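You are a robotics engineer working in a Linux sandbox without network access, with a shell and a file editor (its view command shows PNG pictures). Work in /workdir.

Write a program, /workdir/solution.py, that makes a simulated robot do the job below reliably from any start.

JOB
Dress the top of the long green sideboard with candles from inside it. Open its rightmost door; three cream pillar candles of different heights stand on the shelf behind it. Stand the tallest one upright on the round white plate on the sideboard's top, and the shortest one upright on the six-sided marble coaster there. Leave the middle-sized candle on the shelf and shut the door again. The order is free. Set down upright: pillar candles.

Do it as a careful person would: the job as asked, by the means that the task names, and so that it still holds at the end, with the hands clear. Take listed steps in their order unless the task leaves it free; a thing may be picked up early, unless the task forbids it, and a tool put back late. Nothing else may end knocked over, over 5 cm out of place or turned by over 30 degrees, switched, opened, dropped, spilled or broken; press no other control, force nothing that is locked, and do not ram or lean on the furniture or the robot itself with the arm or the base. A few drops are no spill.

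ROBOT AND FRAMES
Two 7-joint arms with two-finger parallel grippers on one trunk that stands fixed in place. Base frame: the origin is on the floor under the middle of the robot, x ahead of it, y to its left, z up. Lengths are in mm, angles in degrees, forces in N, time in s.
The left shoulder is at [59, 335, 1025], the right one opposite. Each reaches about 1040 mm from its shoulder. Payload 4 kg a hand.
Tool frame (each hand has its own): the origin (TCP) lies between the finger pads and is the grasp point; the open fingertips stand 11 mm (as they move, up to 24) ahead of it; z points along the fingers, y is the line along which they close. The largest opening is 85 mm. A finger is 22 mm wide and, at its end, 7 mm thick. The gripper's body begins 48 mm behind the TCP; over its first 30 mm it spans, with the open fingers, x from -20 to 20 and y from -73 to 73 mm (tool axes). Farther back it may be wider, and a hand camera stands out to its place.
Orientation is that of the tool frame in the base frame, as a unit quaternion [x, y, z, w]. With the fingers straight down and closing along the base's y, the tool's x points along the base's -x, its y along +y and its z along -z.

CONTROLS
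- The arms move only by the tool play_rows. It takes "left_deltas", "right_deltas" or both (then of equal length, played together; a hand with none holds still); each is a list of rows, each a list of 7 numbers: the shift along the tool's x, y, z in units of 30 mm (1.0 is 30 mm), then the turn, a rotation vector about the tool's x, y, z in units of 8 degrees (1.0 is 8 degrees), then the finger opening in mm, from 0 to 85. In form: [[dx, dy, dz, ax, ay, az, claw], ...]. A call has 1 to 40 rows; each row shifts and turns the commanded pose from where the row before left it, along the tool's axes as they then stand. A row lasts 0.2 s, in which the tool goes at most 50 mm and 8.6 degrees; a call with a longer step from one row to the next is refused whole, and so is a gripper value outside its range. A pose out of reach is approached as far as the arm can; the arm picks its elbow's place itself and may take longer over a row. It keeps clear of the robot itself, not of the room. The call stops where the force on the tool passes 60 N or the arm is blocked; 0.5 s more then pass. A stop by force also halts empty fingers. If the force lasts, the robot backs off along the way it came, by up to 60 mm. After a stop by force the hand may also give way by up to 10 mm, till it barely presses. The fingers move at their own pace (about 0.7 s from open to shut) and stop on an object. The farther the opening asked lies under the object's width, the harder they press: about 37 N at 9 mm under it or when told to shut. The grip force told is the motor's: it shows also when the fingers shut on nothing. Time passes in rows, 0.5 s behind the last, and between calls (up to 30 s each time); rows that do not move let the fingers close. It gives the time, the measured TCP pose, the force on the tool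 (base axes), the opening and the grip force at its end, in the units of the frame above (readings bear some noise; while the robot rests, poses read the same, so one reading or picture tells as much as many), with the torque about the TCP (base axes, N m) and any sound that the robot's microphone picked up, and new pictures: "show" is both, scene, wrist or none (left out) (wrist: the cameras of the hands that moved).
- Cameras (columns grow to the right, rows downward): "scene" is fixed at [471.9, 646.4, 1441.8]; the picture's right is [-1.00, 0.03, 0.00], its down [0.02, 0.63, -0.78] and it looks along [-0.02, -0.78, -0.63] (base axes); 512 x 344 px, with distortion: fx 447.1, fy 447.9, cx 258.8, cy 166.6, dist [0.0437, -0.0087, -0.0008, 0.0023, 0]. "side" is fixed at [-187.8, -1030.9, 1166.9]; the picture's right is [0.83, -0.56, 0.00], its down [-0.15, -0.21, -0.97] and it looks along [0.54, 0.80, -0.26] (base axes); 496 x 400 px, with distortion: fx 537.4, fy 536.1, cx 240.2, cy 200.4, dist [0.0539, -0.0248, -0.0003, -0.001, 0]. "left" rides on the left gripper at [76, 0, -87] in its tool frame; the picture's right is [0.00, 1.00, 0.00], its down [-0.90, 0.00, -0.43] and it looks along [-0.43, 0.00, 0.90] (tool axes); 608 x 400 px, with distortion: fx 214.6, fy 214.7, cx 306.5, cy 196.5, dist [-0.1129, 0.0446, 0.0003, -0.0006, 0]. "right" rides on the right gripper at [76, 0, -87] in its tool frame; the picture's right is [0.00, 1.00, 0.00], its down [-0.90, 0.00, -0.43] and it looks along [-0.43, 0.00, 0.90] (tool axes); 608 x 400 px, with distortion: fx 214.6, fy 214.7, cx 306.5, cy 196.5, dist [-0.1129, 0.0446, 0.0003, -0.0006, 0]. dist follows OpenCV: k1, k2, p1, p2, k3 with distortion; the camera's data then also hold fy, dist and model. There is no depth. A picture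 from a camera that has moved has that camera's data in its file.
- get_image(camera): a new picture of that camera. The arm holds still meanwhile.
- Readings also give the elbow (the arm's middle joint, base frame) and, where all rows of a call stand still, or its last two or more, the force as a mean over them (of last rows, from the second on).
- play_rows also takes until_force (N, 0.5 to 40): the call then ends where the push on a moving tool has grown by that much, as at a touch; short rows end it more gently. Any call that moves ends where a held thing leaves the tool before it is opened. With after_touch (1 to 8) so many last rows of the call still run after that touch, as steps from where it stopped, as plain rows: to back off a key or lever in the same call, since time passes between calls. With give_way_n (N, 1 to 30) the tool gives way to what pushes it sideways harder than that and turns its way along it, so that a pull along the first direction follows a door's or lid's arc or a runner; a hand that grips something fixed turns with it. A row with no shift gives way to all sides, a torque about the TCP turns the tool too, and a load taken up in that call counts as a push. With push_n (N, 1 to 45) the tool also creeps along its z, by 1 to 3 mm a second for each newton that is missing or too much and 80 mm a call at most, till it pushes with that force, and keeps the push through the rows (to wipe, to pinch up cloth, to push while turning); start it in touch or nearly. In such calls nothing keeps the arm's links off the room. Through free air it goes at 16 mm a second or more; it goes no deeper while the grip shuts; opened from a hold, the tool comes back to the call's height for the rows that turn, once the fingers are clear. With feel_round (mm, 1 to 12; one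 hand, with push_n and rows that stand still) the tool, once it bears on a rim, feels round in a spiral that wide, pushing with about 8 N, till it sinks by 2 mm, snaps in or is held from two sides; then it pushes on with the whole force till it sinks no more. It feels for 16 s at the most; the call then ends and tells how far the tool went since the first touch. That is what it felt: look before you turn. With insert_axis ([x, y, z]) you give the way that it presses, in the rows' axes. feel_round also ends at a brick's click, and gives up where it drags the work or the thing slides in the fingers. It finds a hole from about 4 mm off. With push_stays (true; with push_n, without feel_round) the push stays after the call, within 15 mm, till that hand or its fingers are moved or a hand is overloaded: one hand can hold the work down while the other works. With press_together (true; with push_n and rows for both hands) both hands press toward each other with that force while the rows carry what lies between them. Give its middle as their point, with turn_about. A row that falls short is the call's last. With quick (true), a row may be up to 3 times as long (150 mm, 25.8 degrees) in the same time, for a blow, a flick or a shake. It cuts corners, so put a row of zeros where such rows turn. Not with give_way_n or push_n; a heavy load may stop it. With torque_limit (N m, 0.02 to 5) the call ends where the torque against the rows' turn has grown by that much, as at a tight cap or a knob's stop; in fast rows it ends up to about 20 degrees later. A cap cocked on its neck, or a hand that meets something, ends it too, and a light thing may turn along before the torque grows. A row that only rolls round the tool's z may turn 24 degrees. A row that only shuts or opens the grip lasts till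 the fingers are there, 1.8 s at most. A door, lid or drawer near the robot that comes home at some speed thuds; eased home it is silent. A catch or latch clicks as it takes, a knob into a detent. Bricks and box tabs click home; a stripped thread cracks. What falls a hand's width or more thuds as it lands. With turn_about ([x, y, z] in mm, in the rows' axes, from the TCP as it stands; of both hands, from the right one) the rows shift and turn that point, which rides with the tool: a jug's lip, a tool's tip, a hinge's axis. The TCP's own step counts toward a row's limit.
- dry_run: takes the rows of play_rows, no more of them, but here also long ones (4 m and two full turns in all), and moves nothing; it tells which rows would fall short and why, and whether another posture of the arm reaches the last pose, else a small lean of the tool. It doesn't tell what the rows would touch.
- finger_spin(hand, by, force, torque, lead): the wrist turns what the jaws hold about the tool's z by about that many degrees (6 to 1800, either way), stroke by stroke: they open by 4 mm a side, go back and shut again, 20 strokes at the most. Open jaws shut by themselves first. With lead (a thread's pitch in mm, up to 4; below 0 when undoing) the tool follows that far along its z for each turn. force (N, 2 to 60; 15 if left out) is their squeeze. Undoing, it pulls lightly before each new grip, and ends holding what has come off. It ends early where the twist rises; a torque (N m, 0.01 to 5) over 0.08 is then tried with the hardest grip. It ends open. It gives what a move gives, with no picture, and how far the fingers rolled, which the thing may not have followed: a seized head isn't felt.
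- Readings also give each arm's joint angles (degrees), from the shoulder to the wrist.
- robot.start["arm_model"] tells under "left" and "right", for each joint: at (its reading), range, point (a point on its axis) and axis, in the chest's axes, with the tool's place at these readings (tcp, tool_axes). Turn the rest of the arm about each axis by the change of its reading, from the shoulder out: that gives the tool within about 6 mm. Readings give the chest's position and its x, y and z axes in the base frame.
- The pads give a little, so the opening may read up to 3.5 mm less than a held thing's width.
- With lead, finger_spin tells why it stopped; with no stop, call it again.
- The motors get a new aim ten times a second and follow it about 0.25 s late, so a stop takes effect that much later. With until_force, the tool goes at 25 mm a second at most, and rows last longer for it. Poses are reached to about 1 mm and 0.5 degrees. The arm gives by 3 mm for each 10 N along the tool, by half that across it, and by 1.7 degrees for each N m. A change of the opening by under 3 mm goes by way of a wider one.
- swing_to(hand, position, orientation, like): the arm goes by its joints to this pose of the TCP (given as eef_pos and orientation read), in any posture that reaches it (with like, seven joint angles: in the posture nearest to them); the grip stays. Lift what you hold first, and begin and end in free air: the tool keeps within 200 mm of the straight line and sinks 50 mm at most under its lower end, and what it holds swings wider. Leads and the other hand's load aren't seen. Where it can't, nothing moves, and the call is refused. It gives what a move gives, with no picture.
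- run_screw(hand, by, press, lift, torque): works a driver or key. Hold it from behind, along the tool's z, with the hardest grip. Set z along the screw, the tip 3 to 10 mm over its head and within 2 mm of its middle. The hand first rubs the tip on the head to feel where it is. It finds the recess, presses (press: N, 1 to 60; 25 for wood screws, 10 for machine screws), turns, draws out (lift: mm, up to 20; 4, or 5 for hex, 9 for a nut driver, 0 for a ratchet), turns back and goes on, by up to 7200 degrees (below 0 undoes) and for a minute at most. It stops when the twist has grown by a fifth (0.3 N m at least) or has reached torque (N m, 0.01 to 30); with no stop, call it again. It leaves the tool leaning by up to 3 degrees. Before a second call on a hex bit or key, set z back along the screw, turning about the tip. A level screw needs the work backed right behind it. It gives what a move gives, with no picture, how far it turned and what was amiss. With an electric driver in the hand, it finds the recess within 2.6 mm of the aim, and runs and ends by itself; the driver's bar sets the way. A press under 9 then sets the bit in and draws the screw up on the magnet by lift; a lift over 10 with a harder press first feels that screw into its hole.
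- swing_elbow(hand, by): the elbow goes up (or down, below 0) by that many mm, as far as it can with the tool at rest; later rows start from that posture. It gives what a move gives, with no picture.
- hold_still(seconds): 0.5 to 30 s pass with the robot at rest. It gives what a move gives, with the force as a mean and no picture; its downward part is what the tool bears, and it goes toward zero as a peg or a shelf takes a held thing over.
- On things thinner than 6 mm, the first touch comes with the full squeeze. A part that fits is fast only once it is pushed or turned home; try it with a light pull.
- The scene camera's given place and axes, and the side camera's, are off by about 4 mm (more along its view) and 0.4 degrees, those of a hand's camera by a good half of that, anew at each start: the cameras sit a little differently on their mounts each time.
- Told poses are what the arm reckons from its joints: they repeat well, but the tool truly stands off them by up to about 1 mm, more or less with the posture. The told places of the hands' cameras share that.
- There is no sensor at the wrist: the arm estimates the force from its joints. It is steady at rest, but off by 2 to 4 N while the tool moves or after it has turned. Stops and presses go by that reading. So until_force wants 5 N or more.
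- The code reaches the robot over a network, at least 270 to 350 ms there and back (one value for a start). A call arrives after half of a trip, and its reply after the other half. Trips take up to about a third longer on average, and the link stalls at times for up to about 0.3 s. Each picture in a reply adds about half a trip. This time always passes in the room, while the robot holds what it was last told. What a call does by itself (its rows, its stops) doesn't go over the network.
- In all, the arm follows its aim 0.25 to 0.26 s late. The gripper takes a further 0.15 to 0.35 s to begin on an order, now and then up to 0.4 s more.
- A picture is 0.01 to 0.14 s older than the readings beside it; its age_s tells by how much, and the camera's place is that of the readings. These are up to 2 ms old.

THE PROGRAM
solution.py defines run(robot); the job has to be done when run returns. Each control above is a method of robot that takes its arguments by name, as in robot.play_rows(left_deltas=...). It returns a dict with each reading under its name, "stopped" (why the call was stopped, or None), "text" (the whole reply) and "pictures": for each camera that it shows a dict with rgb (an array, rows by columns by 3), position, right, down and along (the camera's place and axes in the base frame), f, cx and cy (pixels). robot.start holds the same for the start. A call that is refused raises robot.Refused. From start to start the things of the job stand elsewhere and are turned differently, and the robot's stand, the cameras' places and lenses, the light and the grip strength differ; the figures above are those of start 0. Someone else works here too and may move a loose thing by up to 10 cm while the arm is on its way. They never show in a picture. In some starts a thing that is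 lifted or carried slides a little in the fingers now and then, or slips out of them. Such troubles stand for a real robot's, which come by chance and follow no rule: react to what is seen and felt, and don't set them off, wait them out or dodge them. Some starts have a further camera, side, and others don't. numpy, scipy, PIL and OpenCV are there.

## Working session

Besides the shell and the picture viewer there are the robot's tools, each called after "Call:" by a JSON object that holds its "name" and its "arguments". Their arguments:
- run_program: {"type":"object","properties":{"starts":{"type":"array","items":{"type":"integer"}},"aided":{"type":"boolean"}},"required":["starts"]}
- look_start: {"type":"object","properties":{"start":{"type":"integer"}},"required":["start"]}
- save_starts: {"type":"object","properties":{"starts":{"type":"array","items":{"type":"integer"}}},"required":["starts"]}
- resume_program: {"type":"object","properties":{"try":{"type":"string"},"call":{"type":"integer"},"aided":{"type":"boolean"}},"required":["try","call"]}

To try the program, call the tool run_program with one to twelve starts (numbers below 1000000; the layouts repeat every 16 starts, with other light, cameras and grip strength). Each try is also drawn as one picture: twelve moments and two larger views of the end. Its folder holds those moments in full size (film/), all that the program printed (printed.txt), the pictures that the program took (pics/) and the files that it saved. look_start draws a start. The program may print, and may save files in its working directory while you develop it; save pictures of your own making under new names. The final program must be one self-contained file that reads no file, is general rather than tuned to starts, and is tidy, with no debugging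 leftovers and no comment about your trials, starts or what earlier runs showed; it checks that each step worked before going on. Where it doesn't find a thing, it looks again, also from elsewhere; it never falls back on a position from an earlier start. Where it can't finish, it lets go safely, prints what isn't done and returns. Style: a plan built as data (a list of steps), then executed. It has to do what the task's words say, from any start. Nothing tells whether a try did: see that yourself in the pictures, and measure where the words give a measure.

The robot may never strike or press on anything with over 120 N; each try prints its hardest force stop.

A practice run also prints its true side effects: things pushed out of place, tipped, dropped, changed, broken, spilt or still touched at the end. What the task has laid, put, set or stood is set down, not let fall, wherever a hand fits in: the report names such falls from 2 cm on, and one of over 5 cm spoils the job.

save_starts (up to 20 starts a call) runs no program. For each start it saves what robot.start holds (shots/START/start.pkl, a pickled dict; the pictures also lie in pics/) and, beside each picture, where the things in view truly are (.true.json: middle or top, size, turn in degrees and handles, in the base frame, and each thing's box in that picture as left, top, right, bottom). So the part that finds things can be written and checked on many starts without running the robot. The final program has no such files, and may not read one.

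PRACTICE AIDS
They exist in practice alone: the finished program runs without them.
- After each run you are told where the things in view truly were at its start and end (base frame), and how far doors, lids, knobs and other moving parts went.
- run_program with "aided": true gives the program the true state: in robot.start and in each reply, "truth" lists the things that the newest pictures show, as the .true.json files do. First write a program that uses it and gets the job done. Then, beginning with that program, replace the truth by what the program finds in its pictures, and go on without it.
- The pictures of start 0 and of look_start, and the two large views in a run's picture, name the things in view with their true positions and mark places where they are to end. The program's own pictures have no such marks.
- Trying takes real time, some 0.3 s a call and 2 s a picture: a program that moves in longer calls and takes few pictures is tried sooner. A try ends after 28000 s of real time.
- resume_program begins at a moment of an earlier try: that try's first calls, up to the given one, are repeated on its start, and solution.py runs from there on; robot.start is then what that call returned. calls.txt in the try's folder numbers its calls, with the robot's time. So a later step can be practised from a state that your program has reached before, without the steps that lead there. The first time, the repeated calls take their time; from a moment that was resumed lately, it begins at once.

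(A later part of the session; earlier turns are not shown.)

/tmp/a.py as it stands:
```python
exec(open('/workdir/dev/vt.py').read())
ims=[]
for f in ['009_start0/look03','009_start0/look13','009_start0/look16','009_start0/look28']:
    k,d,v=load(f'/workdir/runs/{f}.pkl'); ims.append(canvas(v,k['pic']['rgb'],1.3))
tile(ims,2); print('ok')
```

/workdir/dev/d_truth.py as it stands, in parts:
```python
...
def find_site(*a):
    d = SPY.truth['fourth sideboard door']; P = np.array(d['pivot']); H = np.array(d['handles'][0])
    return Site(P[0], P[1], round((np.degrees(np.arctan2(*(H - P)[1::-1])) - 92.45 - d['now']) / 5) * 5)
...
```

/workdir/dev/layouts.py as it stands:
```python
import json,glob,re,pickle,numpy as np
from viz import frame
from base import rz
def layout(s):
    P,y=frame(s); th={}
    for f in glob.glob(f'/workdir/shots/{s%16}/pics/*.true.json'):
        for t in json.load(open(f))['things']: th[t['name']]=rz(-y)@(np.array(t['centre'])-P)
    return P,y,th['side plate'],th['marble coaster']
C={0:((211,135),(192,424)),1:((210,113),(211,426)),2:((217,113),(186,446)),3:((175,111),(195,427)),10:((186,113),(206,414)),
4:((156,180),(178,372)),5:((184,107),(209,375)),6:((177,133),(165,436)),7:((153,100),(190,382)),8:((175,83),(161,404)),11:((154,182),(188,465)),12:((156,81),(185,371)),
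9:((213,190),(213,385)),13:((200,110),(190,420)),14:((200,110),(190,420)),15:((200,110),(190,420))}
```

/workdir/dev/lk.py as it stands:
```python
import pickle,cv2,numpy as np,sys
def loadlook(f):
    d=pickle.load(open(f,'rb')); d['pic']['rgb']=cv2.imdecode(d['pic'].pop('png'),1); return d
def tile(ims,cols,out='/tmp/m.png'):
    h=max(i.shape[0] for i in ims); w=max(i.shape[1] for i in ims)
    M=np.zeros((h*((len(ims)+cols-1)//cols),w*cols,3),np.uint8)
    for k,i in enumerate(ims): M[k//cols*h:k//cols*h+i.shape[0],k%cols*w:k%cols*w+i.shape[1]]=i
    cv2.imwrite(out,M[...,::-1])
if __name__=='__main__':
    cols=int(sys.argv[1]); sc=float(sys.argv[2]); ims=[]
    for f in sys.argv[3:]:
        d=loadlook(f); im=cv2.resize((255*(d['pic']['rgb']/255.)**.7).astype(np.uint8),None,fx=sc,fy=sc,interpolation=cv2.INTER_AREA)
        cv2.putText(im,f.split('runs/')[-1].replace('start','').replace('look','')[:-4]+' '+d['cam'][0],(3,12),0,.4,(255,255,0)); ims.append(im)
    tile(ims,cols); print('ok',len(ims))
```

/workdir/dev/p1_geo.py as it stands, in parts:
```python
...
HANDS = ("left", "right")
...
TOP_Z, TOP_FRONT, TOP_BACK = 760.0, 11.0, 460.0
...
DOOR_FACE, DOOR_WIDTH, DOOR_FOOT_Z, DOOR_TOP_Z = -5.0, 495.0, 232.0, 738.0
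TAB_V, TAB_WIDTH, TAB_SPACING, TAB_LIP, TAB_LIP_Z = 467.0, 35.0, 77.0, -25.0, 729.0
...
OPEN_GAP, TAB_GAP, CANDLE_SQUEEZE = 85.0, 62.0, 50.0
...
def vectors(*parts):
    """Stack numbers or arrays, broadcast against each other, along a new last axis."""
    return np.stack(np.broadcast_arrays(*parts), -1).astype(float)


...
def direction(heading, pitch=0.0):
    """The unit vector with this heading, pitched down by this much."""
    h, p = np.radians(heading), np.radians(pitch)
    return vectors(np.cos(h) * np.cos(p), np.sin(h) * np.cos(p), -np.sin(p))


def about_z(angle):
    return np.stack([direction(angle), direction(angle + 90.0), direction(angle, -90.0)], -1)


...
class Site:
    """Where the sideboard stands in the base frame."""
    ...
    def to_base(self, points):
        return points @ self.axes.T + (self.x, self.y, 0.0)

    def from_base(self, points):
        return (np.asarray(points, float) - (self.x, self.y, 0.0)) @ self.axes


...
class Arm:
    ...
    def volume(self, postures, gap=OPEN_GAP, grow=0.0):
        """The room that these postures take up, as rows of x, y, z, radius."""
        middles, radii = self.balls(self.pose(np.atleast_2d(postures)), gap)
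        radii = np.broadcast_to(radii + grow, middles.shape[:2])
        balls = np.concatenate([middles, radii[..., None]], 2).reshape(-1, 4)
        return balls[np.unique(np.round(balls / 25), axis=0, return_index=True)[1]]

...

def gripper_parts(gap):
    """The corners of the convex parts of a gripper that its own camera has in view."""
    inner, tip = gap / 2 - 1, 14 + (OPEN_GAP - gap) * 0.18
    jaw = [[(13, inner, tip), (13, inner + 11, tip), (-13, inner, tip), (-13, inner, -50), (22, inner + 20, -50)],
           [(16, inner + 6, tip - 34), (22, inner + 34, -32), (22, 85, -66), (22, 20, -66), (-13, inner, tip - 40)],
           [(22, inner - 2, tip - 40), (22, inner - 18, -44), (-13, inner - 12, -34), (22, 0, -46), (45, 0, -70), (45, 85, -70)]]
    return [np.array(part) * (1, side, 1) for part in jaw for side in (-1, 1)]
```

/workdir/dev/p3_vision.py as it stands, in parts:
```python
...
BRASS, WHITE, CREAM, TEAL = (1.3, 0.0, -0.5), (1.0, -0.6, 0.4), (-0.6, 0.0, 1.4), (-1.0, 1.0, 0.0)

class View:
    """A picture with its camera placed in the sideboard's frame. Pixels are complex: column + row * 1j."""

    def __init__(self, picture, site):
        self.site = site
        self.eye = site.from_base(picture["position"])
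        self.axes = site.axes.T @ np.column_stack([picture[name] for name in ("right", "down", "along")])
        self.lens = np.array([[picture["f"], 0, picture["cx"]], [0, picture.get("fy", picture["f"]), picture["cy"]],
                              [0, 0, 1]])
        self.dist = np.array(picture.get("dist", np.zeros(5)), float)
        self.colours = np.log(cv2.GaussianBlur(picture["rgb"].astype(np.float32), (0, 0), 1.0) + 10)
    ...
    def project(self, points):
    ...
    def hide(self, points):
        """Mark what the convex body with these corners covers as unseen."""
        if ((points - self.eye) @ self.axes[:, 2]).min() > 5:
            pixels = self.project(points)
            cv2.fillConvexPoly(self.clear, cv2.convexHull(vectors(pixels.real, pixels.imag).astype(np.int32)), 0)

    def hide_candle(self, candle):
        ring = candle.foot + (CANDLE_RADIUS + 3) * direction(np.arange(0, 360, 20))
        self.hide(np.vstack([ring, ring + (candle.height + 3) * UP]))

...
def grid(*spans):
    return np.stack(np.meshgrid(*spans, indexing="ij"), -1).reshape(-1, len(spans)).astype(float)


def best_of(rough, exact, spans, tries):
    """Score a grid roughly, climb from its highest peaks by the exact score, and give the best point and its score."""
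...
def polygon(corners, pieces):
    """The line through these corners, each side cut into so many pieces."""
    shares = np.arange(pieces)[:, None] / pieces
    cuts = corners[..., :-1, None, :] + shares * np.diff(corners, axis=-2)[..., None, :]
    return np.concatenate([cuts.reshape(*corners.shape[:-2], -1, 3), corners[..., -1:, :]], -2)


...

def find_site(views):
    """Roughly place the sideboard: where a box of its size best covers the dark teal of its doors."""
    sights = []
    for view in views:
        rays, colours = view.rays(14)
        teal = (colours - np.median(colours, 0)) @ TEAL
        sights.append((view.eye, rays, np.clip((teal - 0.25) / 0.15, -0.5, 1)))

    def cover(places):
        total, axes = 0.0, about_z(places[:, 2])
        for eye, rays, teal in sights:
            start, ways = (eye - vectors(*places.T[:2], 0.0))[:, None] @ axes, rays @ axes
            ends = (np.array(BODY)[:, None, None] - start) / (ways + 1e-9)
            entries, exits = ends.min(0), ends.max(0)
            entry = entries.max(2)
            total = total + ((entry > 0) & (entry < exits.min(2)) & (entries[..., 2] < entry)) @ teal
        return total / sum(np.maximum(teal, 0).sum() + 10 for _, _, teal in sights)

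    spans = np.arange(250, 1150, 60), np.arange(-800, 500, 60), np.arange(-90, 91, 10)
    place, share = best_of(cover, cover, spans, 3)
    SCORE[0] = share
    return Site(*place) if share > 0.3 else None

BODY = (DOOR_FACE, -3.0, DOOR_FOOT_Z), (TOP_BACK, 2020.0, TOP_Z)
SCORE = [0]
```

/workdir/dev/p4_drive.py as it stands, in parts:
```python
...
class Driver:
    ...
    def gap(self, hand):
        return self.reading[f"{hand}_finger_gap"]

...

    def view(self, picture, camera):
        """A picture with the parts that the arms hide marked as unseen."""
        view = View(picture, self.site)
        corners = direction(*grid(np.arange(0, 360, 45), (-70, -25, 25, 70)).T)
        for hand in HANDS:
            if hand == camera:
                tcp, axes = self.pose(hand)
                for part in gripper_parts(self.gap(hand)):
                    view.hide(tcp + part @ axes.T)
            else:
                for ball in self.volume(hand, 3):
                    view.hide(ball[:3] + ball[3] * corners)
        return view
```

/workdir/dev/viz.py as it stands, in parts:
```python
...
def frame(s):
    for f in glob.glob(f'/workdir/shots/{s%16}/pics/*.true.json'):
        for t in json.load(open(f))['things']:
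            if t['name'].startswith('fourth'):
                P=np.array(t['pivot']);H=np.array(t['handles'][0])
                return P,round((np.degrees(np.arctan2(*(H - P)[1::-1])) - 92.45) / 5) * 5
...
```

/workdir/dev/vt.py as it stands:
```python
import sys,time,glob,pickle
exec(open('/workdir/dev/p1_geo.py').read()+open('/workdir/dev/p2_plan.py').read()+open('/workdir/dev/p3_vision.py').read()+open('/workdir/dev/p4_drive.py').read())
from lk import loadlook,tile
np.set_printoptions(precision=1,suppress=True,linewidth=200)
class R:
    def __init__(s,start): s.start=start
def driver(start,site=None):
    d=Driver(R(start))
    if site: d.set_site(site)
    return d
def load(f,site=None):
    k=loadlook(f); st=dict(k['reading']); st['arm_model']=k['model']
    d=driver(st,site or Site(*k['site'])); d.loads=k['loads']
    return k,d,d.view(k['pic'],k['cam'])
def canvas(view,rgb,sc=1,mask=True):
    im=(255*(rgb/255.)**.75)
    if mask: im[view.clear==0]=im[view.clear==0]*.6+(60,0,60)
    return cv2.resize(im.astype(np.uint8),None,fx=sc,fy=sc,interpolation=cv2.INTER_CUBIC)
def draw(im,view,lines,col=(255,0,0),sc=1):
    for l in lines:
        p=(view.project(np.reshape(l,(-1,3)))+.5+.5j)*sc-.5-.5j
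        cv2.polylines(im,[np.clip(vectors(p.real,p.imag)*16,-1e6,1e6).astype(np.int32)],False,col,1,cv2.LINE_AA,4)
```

View /tmp/m.png

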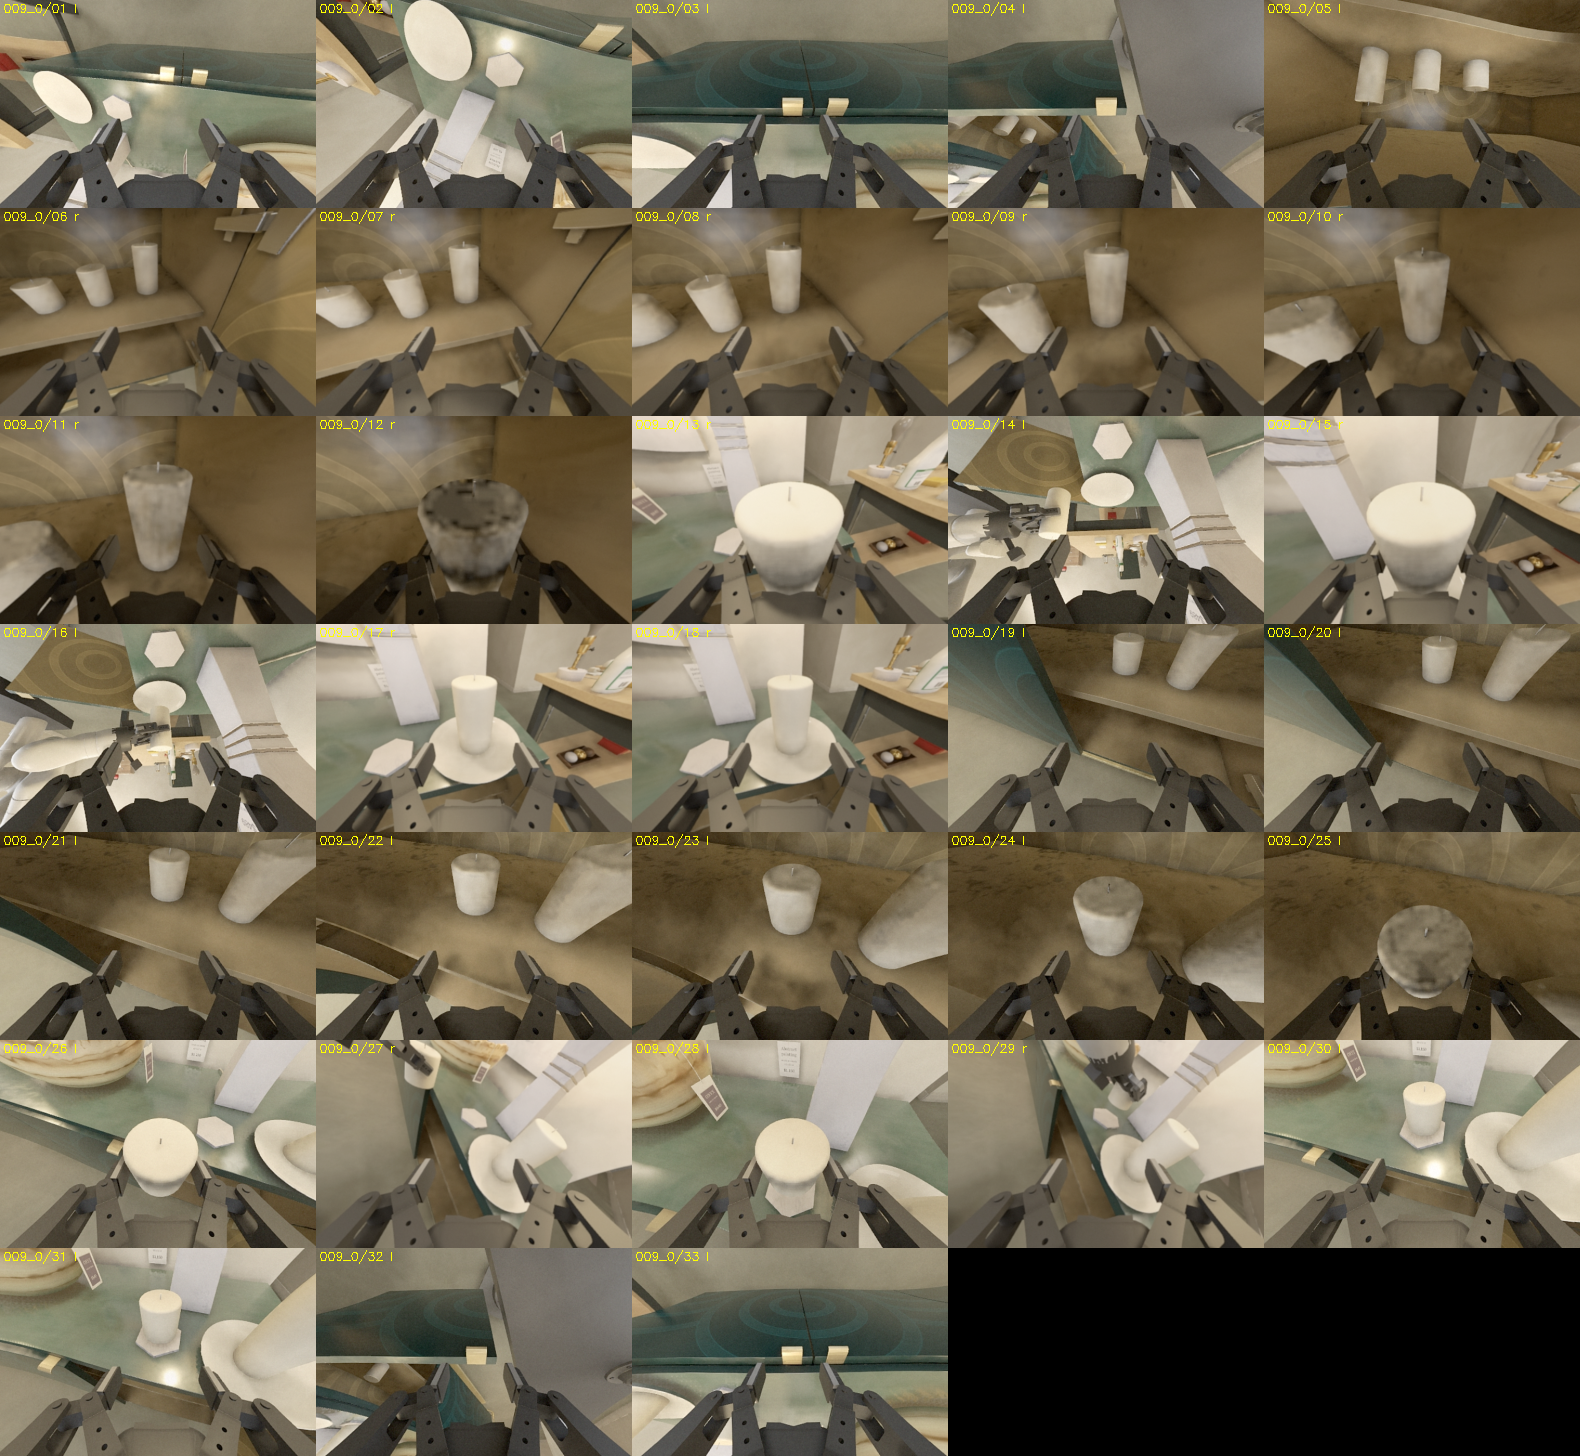

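```bash
cd /workdir/dev && sed -i "1a sys.path.insert(0,'/workdir/dev')" vt.py && rm -f /tmp/m.png && export OMP_NUM_THREADS=1 OPENBLAS_NUM_THREADS=1; python3 /tmp/a.py
```

```text
ok
```

View /tmp/m.png

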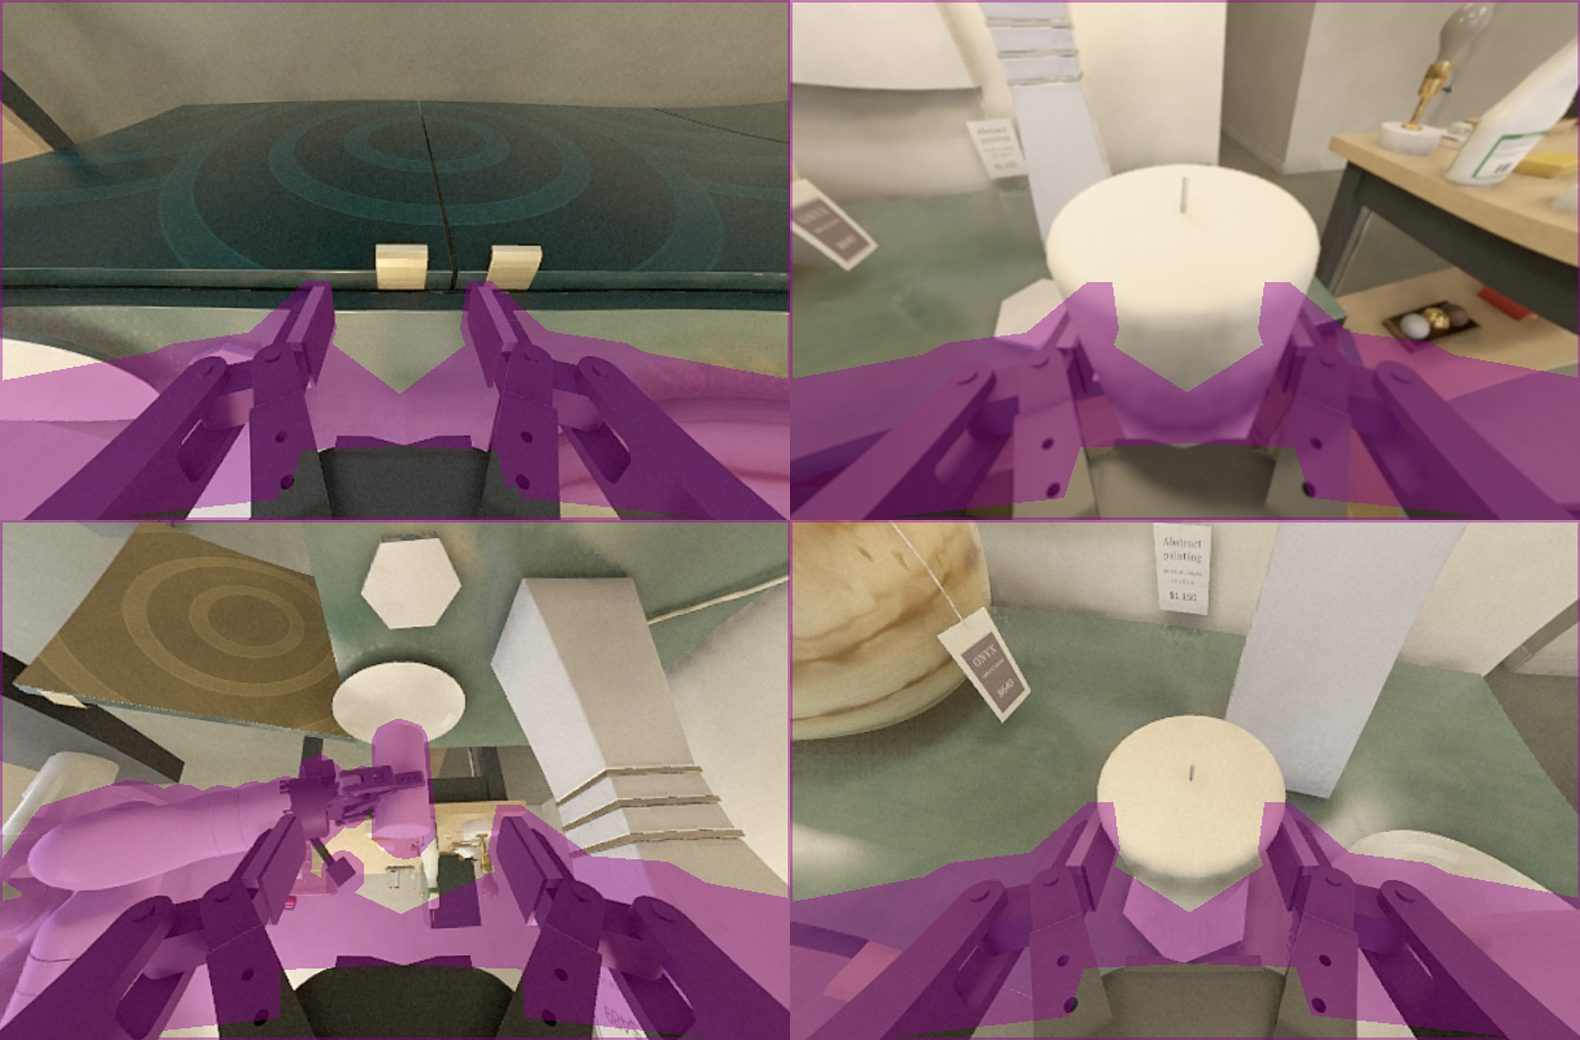

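```bash
cd /workdir/dev && python3 - <<'E'
p=open('p1_geo.py').read()
p=p[:p.index('\n\ndef gripper_parts')]
open('p1_geo.py','w').write(p)
p=open('p4_drive.py').read()
a=p.index('    def view(self, picture, camera):')
p=p[:a]+'''    def view(self, picture, camera):
        """A picture with the parts that the arms hide marked as unseen."""
        view = View(picture, self.site)
        corners = direction(*grid(np.arange(0, 360, 45), (-70, -25, 25, 70)).T)
        for hand in HANDS:
            if hand != camera:
                for ball in self.volume(hand, 3):
                    view.hide(ball[:3] + ball[3] * corners)
            elif hand not in self.loads:
                view.hide_jaws(self.gap(hand))
        return view
'''
open('p4_drive.py','w').write(p)
p=open('p3_vision.py').read()
p=p.replace('''    def hide_candle(self''','''    def hide_jaws(self, gap):
        side = JAW_OUTLINE - ((OPEN_GAP - gap) / 260, 0.0)
        corners = np.vstack([side, side[::-1] * (-1, 1)]) * np.diag(self.lens)[:2] + self.lens[:2, 2]
        cv2.fillPoly(self.clear, [corners.astype(np.int32)], 0)

    def hide_candle(self''')
p=p.replace('''

class View:''','''# One open jaw and half of the palm in the hand's own picture, in focal lengths from its middle.
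JAW_OUTLINE = np.array([(0.25, 0.61), (0.29, 0.5), (0.21, 0.33), (0.21, 0.08), (0.36, 0.08), (0.56, 0.3),
                        (0.78, 0.32), (1.4, 1.0)])


class View:''',1)
open('p3_vision.py','w').write(p)
E
cat > t_site.py <<'E'
exec(open('/workdir/dev/vt.py').read())
from layouts import frame
for s in map(int,sys.argv[1:]):
    st=pickle.load(open(f'/workdir/shots/{s}/start.pkl','rb')); P,y=frame(s%16); T=Site(P[0],P[1],y)
    d=driver(st); out=[]
    for cams in (None,('left','right')):
        t=time.time(); views=[d.view(p,c) for c,p in st['pictures'].items() if not cams or c in cams]
        S=find_site(views)
        out.append('%.2f '%SCORE[0]+(f"{T.from_base(S.to_base(np.array([0,TAB_V,0])))[:2]-(0,TAB_V)} {S.yaw-y:.1f}" if S else 'NONE')+' %.1fs'%(time.time()-t))
    print(s,y,len(st['pictures']),*out,sep='\t')
E
export OMP_NUM_THREADS=1 OPENBLAS_NUM_THREADS=1; python3 t_site.py $(seq 0 7) > /tmp/o1 & python3 t_site.py $(seq 8 15) >/tmp/o2; wait; cat /tmp/o1 /tmp/o2
```

```text
0	0	4	0.51 [401.1 166.5] -76.5 4.9s	0.24 NONE 2.6s
1	0	4	0.58 [467.8  29. ] -86.0 4.8s	0.25 NONE 2.7s
2	0	4	0.09 NONE 5.2s	0.00 NONE 2.3s
3	0	4	0.49 [278.  334.7] -51.5 4.5s	0.18 NONE 2.3s
4	45	4	0.60 [378.2 174. ] -68.5 4.6s	0.35 [423.7 167.7] -73.5 2.6s
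5	45	4	0.63 [12.1  0.9] -1.0 4.9s	0.45 [463.3  43.9] -87.4 2.4s
6	45	4	0.57 [118.2 289.2] -28.5 4.5s	0.47 [471.1 122.2] -94.8 2.3s
7	45	4	0.26 NONE 4.3s	0.40 [433.3 112.7] -87.7 2.2s
8	45	4	0.59 [378.9 203.8] -72.5 5.3s	0.49 [420.7 121. ] -84.5 2.8s
9	-45	4	0.86 [17.6 -8.3] -1.1 4.7s	0.71 [18.  -7.9] -1.2 2.7s
10	0	4	0.40 [192.9 245.9] -35.0 5.1s	0.32 [500.4 -60.8] -95.5 2.3s
11	45	4	0.38 [29.9 69.4] -12.2 5.2s	0.35 [470.4 105.5] -93.5 2.7s
12	45	4	0.11 NONE 4.6s	0.45 [481.7 -33. ] -92.8 2.7s
13	0	4	0.43 [500.7 -61.8] -98.8 4.6s	0.05 NONE 2.4s
14	45	4	0.60 [507.6 -61.5] -100.3 4.5s	0.37 [433.5  76.1] -87.0 2.4s
15	0	4	0.00 NONE 4.5s	0.38 [469.5   7.1] -89.2 2.0s
```

```bash
cd /workdir/dev && cat > /tmp/a.py <<'E'
exec(open('/workdir/dev/vt.py').read())
from layouts import frame
ims=[]
for s in (0,2,7,15):
    st=pickle.load(open(f'/workdir/shots/{s}/start.pkl','rb')); P,y=frame(s%16); T=Site(P[0],P[1],y); d=driver(st)
    for c,p in st['pictures'].items():
        v=d.view(p,c); teal=(v.colours-np.median(v.colours[v.clear>0],0))@TEAL
        im=np.clip(np.stack([teal*400+60]*3,-1),0,255).astype(np.uint8); im[v.clear==0]=(60,0,60)
        (a,b,c0),(e,f,g)=BODY
        draw(im,v,[T.to_base(polygon(np.array([(a,b,c0),(a,f,c0),(a,f,g),(a,b,g),(a,b,c0),(e,b,c0),(e,b,g),(a,b,g)]),20))])
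        ims.append(cv2.resize(im,(400,264),interpolation=cv2.INTER_AREA))
tile(ims,4); print('ok')
E
rm -f /tmp/m.png; python3 /tmp/a.py
```

```text
ok
```

View /tmp/m.png

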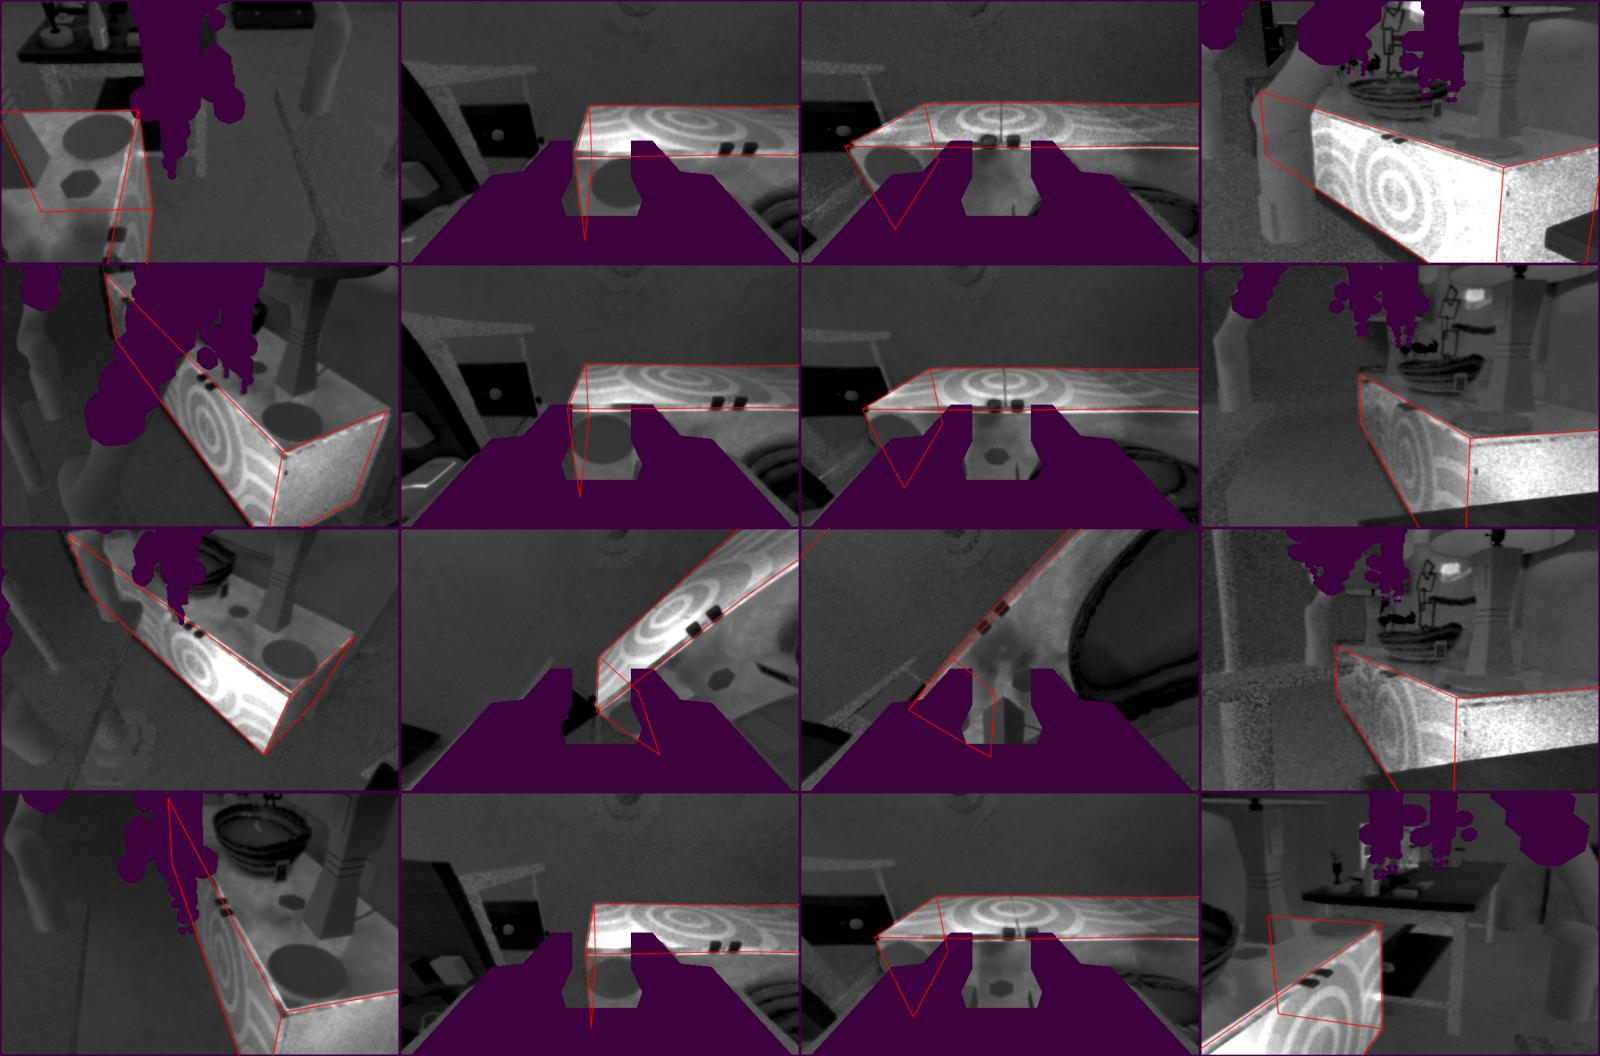

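```bash
cd /workdir/dev && python3 - <<'E'
p=open('p3_vision.py').read()
a=p.index('def find_site(views):')
p=p[:a]+'''def find_site(views):
    """Roughly place the sideboard: where a box of its size best covers what is green in the pictures."""
    sights = []
    for view in views:
        rays, colours = view.rays(16)
        green = (colours - np.median(colours, 0)) @ TEAL
        sights.append((view.eye, rays, np.clip(10 * green - 1.1, -1, 1), np.clip(10 * green - 0.5, -0.4, 1)))

    def cover(places):
        total, axes = 0.0, about_z(places[:, 2])
        for eye, rays, as_side, as_top in sights:
            start = (eye - vectors(*places.T[:2], 0.0))[:, None] @ axes
            entries, exits = [], []
            for at, way, low, high in zip(start.T, (rays @ axes).T + 1e-9, *BODY):
                entries.append(np.minimum((low - at) / way, (high - at) / way))
                exits.append(np.maximum((low - at) / way, (high - at) / way))
            entry = np.maximum.reduce(entries)
            hit = (entry > 0) & (entry < np.minimum.reduce(exits))
            total = total + as_side @ (hit & (entries[2] < entry)) + as_top @ (hit & (entries[2] == entry))
        return total / sum(np.maximum(as_top, 0).sum() + 10 for *_, as_top in sights)

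    spans = np.arange(250, 1150, 80), np.arange(-800, 500, 80), np.arange(-90, 91, 15)
    place, share = best_of(cover, cover, spans, 3)
    SCORE[0] = share
    return Site(*place) if share > 0.3 else None

BODY = (DOOR_FACE, -3.0, DOOR_FOOT_Z), (TOP_BACK, 2020.0, TOP_Z)
SCORE = [0]
'''
open('p3_vision.py','w').write(p)
E
export OMP_NUM_THREADS=1 OPENBLAS_NUM_THREADS=1; python3 t_site.py $(seq 0 7) > /tmp/o1 & python3 t_site.py $(seq 8 15) >/tmp/o2; wait; cat /tmp/o1 /tmp/o2
```

```text
0	0	4	0.57 [7.5 2.8] -0.8 1.0s	0.48 [ 0.2 -2.1] -1.1 0.5s
1	0	4	0.55 [ 4.8 12.2] -1.6 0.9s	0.39 [-0.7  5.2] -2.2 0.6s
2	0	4	0.38 [1.8 6. ] -4.1 0.9s	0.38 [-65.3 116.8] -16.1 0.5s
3	0	4	0.50 [-21.2  23.8] -5.6 0.9s	0.41 [ 3.5 -4. ] -0.6 0.6s
4	45	4	0.48 [ 1.6 28.5] -0.8 1.1s	0.34 [435.1 -11.1] -125.8 0.6s
5	45	4	0.56 [ 5.1 -4. ] -0.5 1.0s	0.40 [443.2 -20.5] -124.1 0.4s
6	45	4	0.44 [-4.3 19.4] -2.2 1.2s	0.31 [446.7  86.2] -114.7 0.6s
7	45	4	0.34 [10.3 -2.4] -1.9 1.0s	0.41 [397.8  84.5] -122.8 0.5s
8	45	4	0.56 [-8.9  0.8] -0.8 1.2s	0.39 [-35.4  41. ] 0.0 0.4s
9	-45	4	0.69 [15.1 -6.4] 0.0 0.8s	0.59 [  5.  -10.6] -0.5 0.5s
10	0	4	0.58 [2.6 1.1] -1.1 0.8s	0.45 [-7.3 -6.7] -1.9 0.4s
11	45	4	0.39 [1.3 1.3] 0.0 1.0s	0.38 [447.4  56.6] -114.8 0.4s
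12	45	4	0.30 [-6.6 41.3] -7.5 0.8s	0.44 [ 3.5 20.7] -3.4 0.4s
13	0	4	0.50 [-4.6  7.9] -1.3 1.0s	0.37 [419.8 169.7] -91.7 0.4s
14	45	4	0.46 [484.1 -54.5] -99.4 0.9s	0.40 [426.3  38.8] -123.0 0.5s
15	0	4	0.45 [-14.6  15.4] -3.0 0.9s	0.46 [-15.5  30. ] -2.2 0.5s
```

Call:
{"name": "save_starts", "arguments": {"starts": [1000,1001,1002,1003,1004,1005,1006,1007,1008,1009,1010,1011,1012,1013,1014,1015,1017,1033,1049,1030]}}

```text
shots/1000: start.pkl, pics/000_scene.true.json, pics/000_right.true.json, pics/000_left.true.json, pics/000_side.true.json
shots/1001: start.pkl, pics/000_scene.true.json, pics/000_right.true.json, pics/000_left.true.json, pics/000_side.true.json
shots/1002: start.pkl, pics/000_scene.true.json, pics/000_right.true.json, pics/000_left.true.json, pics/000_side.true.json
shots/1003: start.pkl, pics/000_scene.true.json, pics/000_right.true.json, pics/000_left.true.json, pics/000_side.true.json
shots/1004: start.pkl, pics/000_scene.true.json, pics/000_right.true.json, pics/000_left.true.json, pics/000_side.true.json
shots/1005: start.pkl, pics/000_scene.true.json, pics/000_right.true.json, pics/000_left.true.json, pics/000_side.true.json
shots/1006: start.pkl, pics/000_scene.true.json, pics/000_right.true.json, pics/000_left.true.json, pics/000_side.true.json
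shots/1007: start.pkl, pics/000_scene.true.json, pics/000_right.true.json, pics/000_left.true.json, pics/000_side.true.json
shots/1008: start.pkl, pics/000_scene.true.json, pics/000_right.true.json, pics/000_left.true.json, pics/000_side.true.json
shots/1009: start.pkl, pics/000_scene.true.json, pics/000_right.true.json, pics/000_left.true.json, pics/000_side.true.json
shots/1010: start.pkl, pics/000_scene.true.json, pics/000_right.true.json, pics/000_left.true.json, pics/000_side.true.json
shots/1011: start.pkl, pics/000_scene.true.json, pics/000_right.true.json, pics/000_left.true.json, pics/000_side.true.json
shots/1012: start.pkl, pics/000_scene.true.json, pics/000_right.true.json, pics/000_left.true.json, pics/000_side.true.json
shots/1013: start.pkl, pics/000_scene.true.json, pics/000_right.true.json, pics/000_left.true.json, pics/000_side.true.json
shots/1014: start.pkl, pics/000_scene.true.json, pics/000_right.true.json, pics/000_left.true.json, pics/000_side.true.json
shots/1015: start.pkl, pics/000_scene.true.json, pics/000_right.true.json, pics/000_left.true.json, pics/000_side.true.json
shots/1017: start.pkl, pics/000_scene.true.json, pics/000_right.true.json, pics/000_left.true.json, pics/000_side.true.json
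shots/1033: start.pkl, pics/000_scene.true.json, pics/000_right.true.json, pics/000_left.true.json, pics/000_side.true.json
shots/1049: start.pkl, pics/000_scene.true.json, pics/000_right.true.json, pics/000_left.true.json, pics/000_side.true.json
shots/1030: start.pkl, pics/000_scene.true.json, pics/000_right.true.json, pics/000_left.true.json, pics/000_side.true.json
```

```bash
cd /workdir/dev && cat > /tmp/a.py <<'E'
exec(open('/workdir/dev/vt.py').read())
ims=[]
fs=[f'/workdir/runs/{r}/look{n:02d}.pkl' for r in ('009_start0','009_start5','009_start6','008_start9','009_start10','009_start11') for n in (1,3,4)]
for f in fs:
    k,d,v=load(f); ang=k['truth']['fourth sideboard door']['now']
    im=canvas(v,k['pic']['rgb'],4,False)
    tab=np.array([(10,-17.5,740),(10,17.5,740),(-25,17.5,729),(-25,-17.5,729),(10,-17.5,740)])+(0,TAB_V,0)
    R=about_z(ang)
    draw(im,v,[tab@R.T,tab+(0,77,0)],sc=4)
    for u,z,c in ((11,760,(0,255,255)),(-5,738,(255,255,0))): draw(im,v,[vectors(u,np.linspace(0,380,20),z)@(R.T if z<750 else np.eye(3)),vectors(u,np.linspace(600,900,20),z)],c,4)
    c=v.project(np.array([0,TAB_V,740.])@R.T)*4
    im=np.pad(im,((300,300),(300,300),(0,0)))[int(c.imag)+300-125:int(c.imag)+300+125,int(c.real)+300-260:int(c.real)+300+260].copy()
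    cv2.putText(im,f[14:]+' %s'%v.eye.round(),(3,12),0,.4,(255,255,0)); ims.append(im)
tile(ims,3); print('ok')
E
rm -f /tmp/m.png; python3 /tmp/a.py
```

```text
Traceback (most recent call last):
  File "/tmp/a.py", line 5, in <module>
    k,d,v=load(f); ang=k['truth']['fourth sideboard door']['now']
          ~~~~^^^
  File "<string>", line 14, in load
  File "<string>", line 9, in driver
TypeError: 'numpy.ndarray' object is not callable
```

View /tmp/m.png

```text
The path /tmp/m.png does not exist. Please provide a valid path.
```

```bash
cd /workdir/dev && sed -i 's/^class R:/class FakeRobot:/; s/Driver(R(start))/Driver(FakeRobot(start))/' vt.py && python3 /tmp/a.py
```

```text
ok
```

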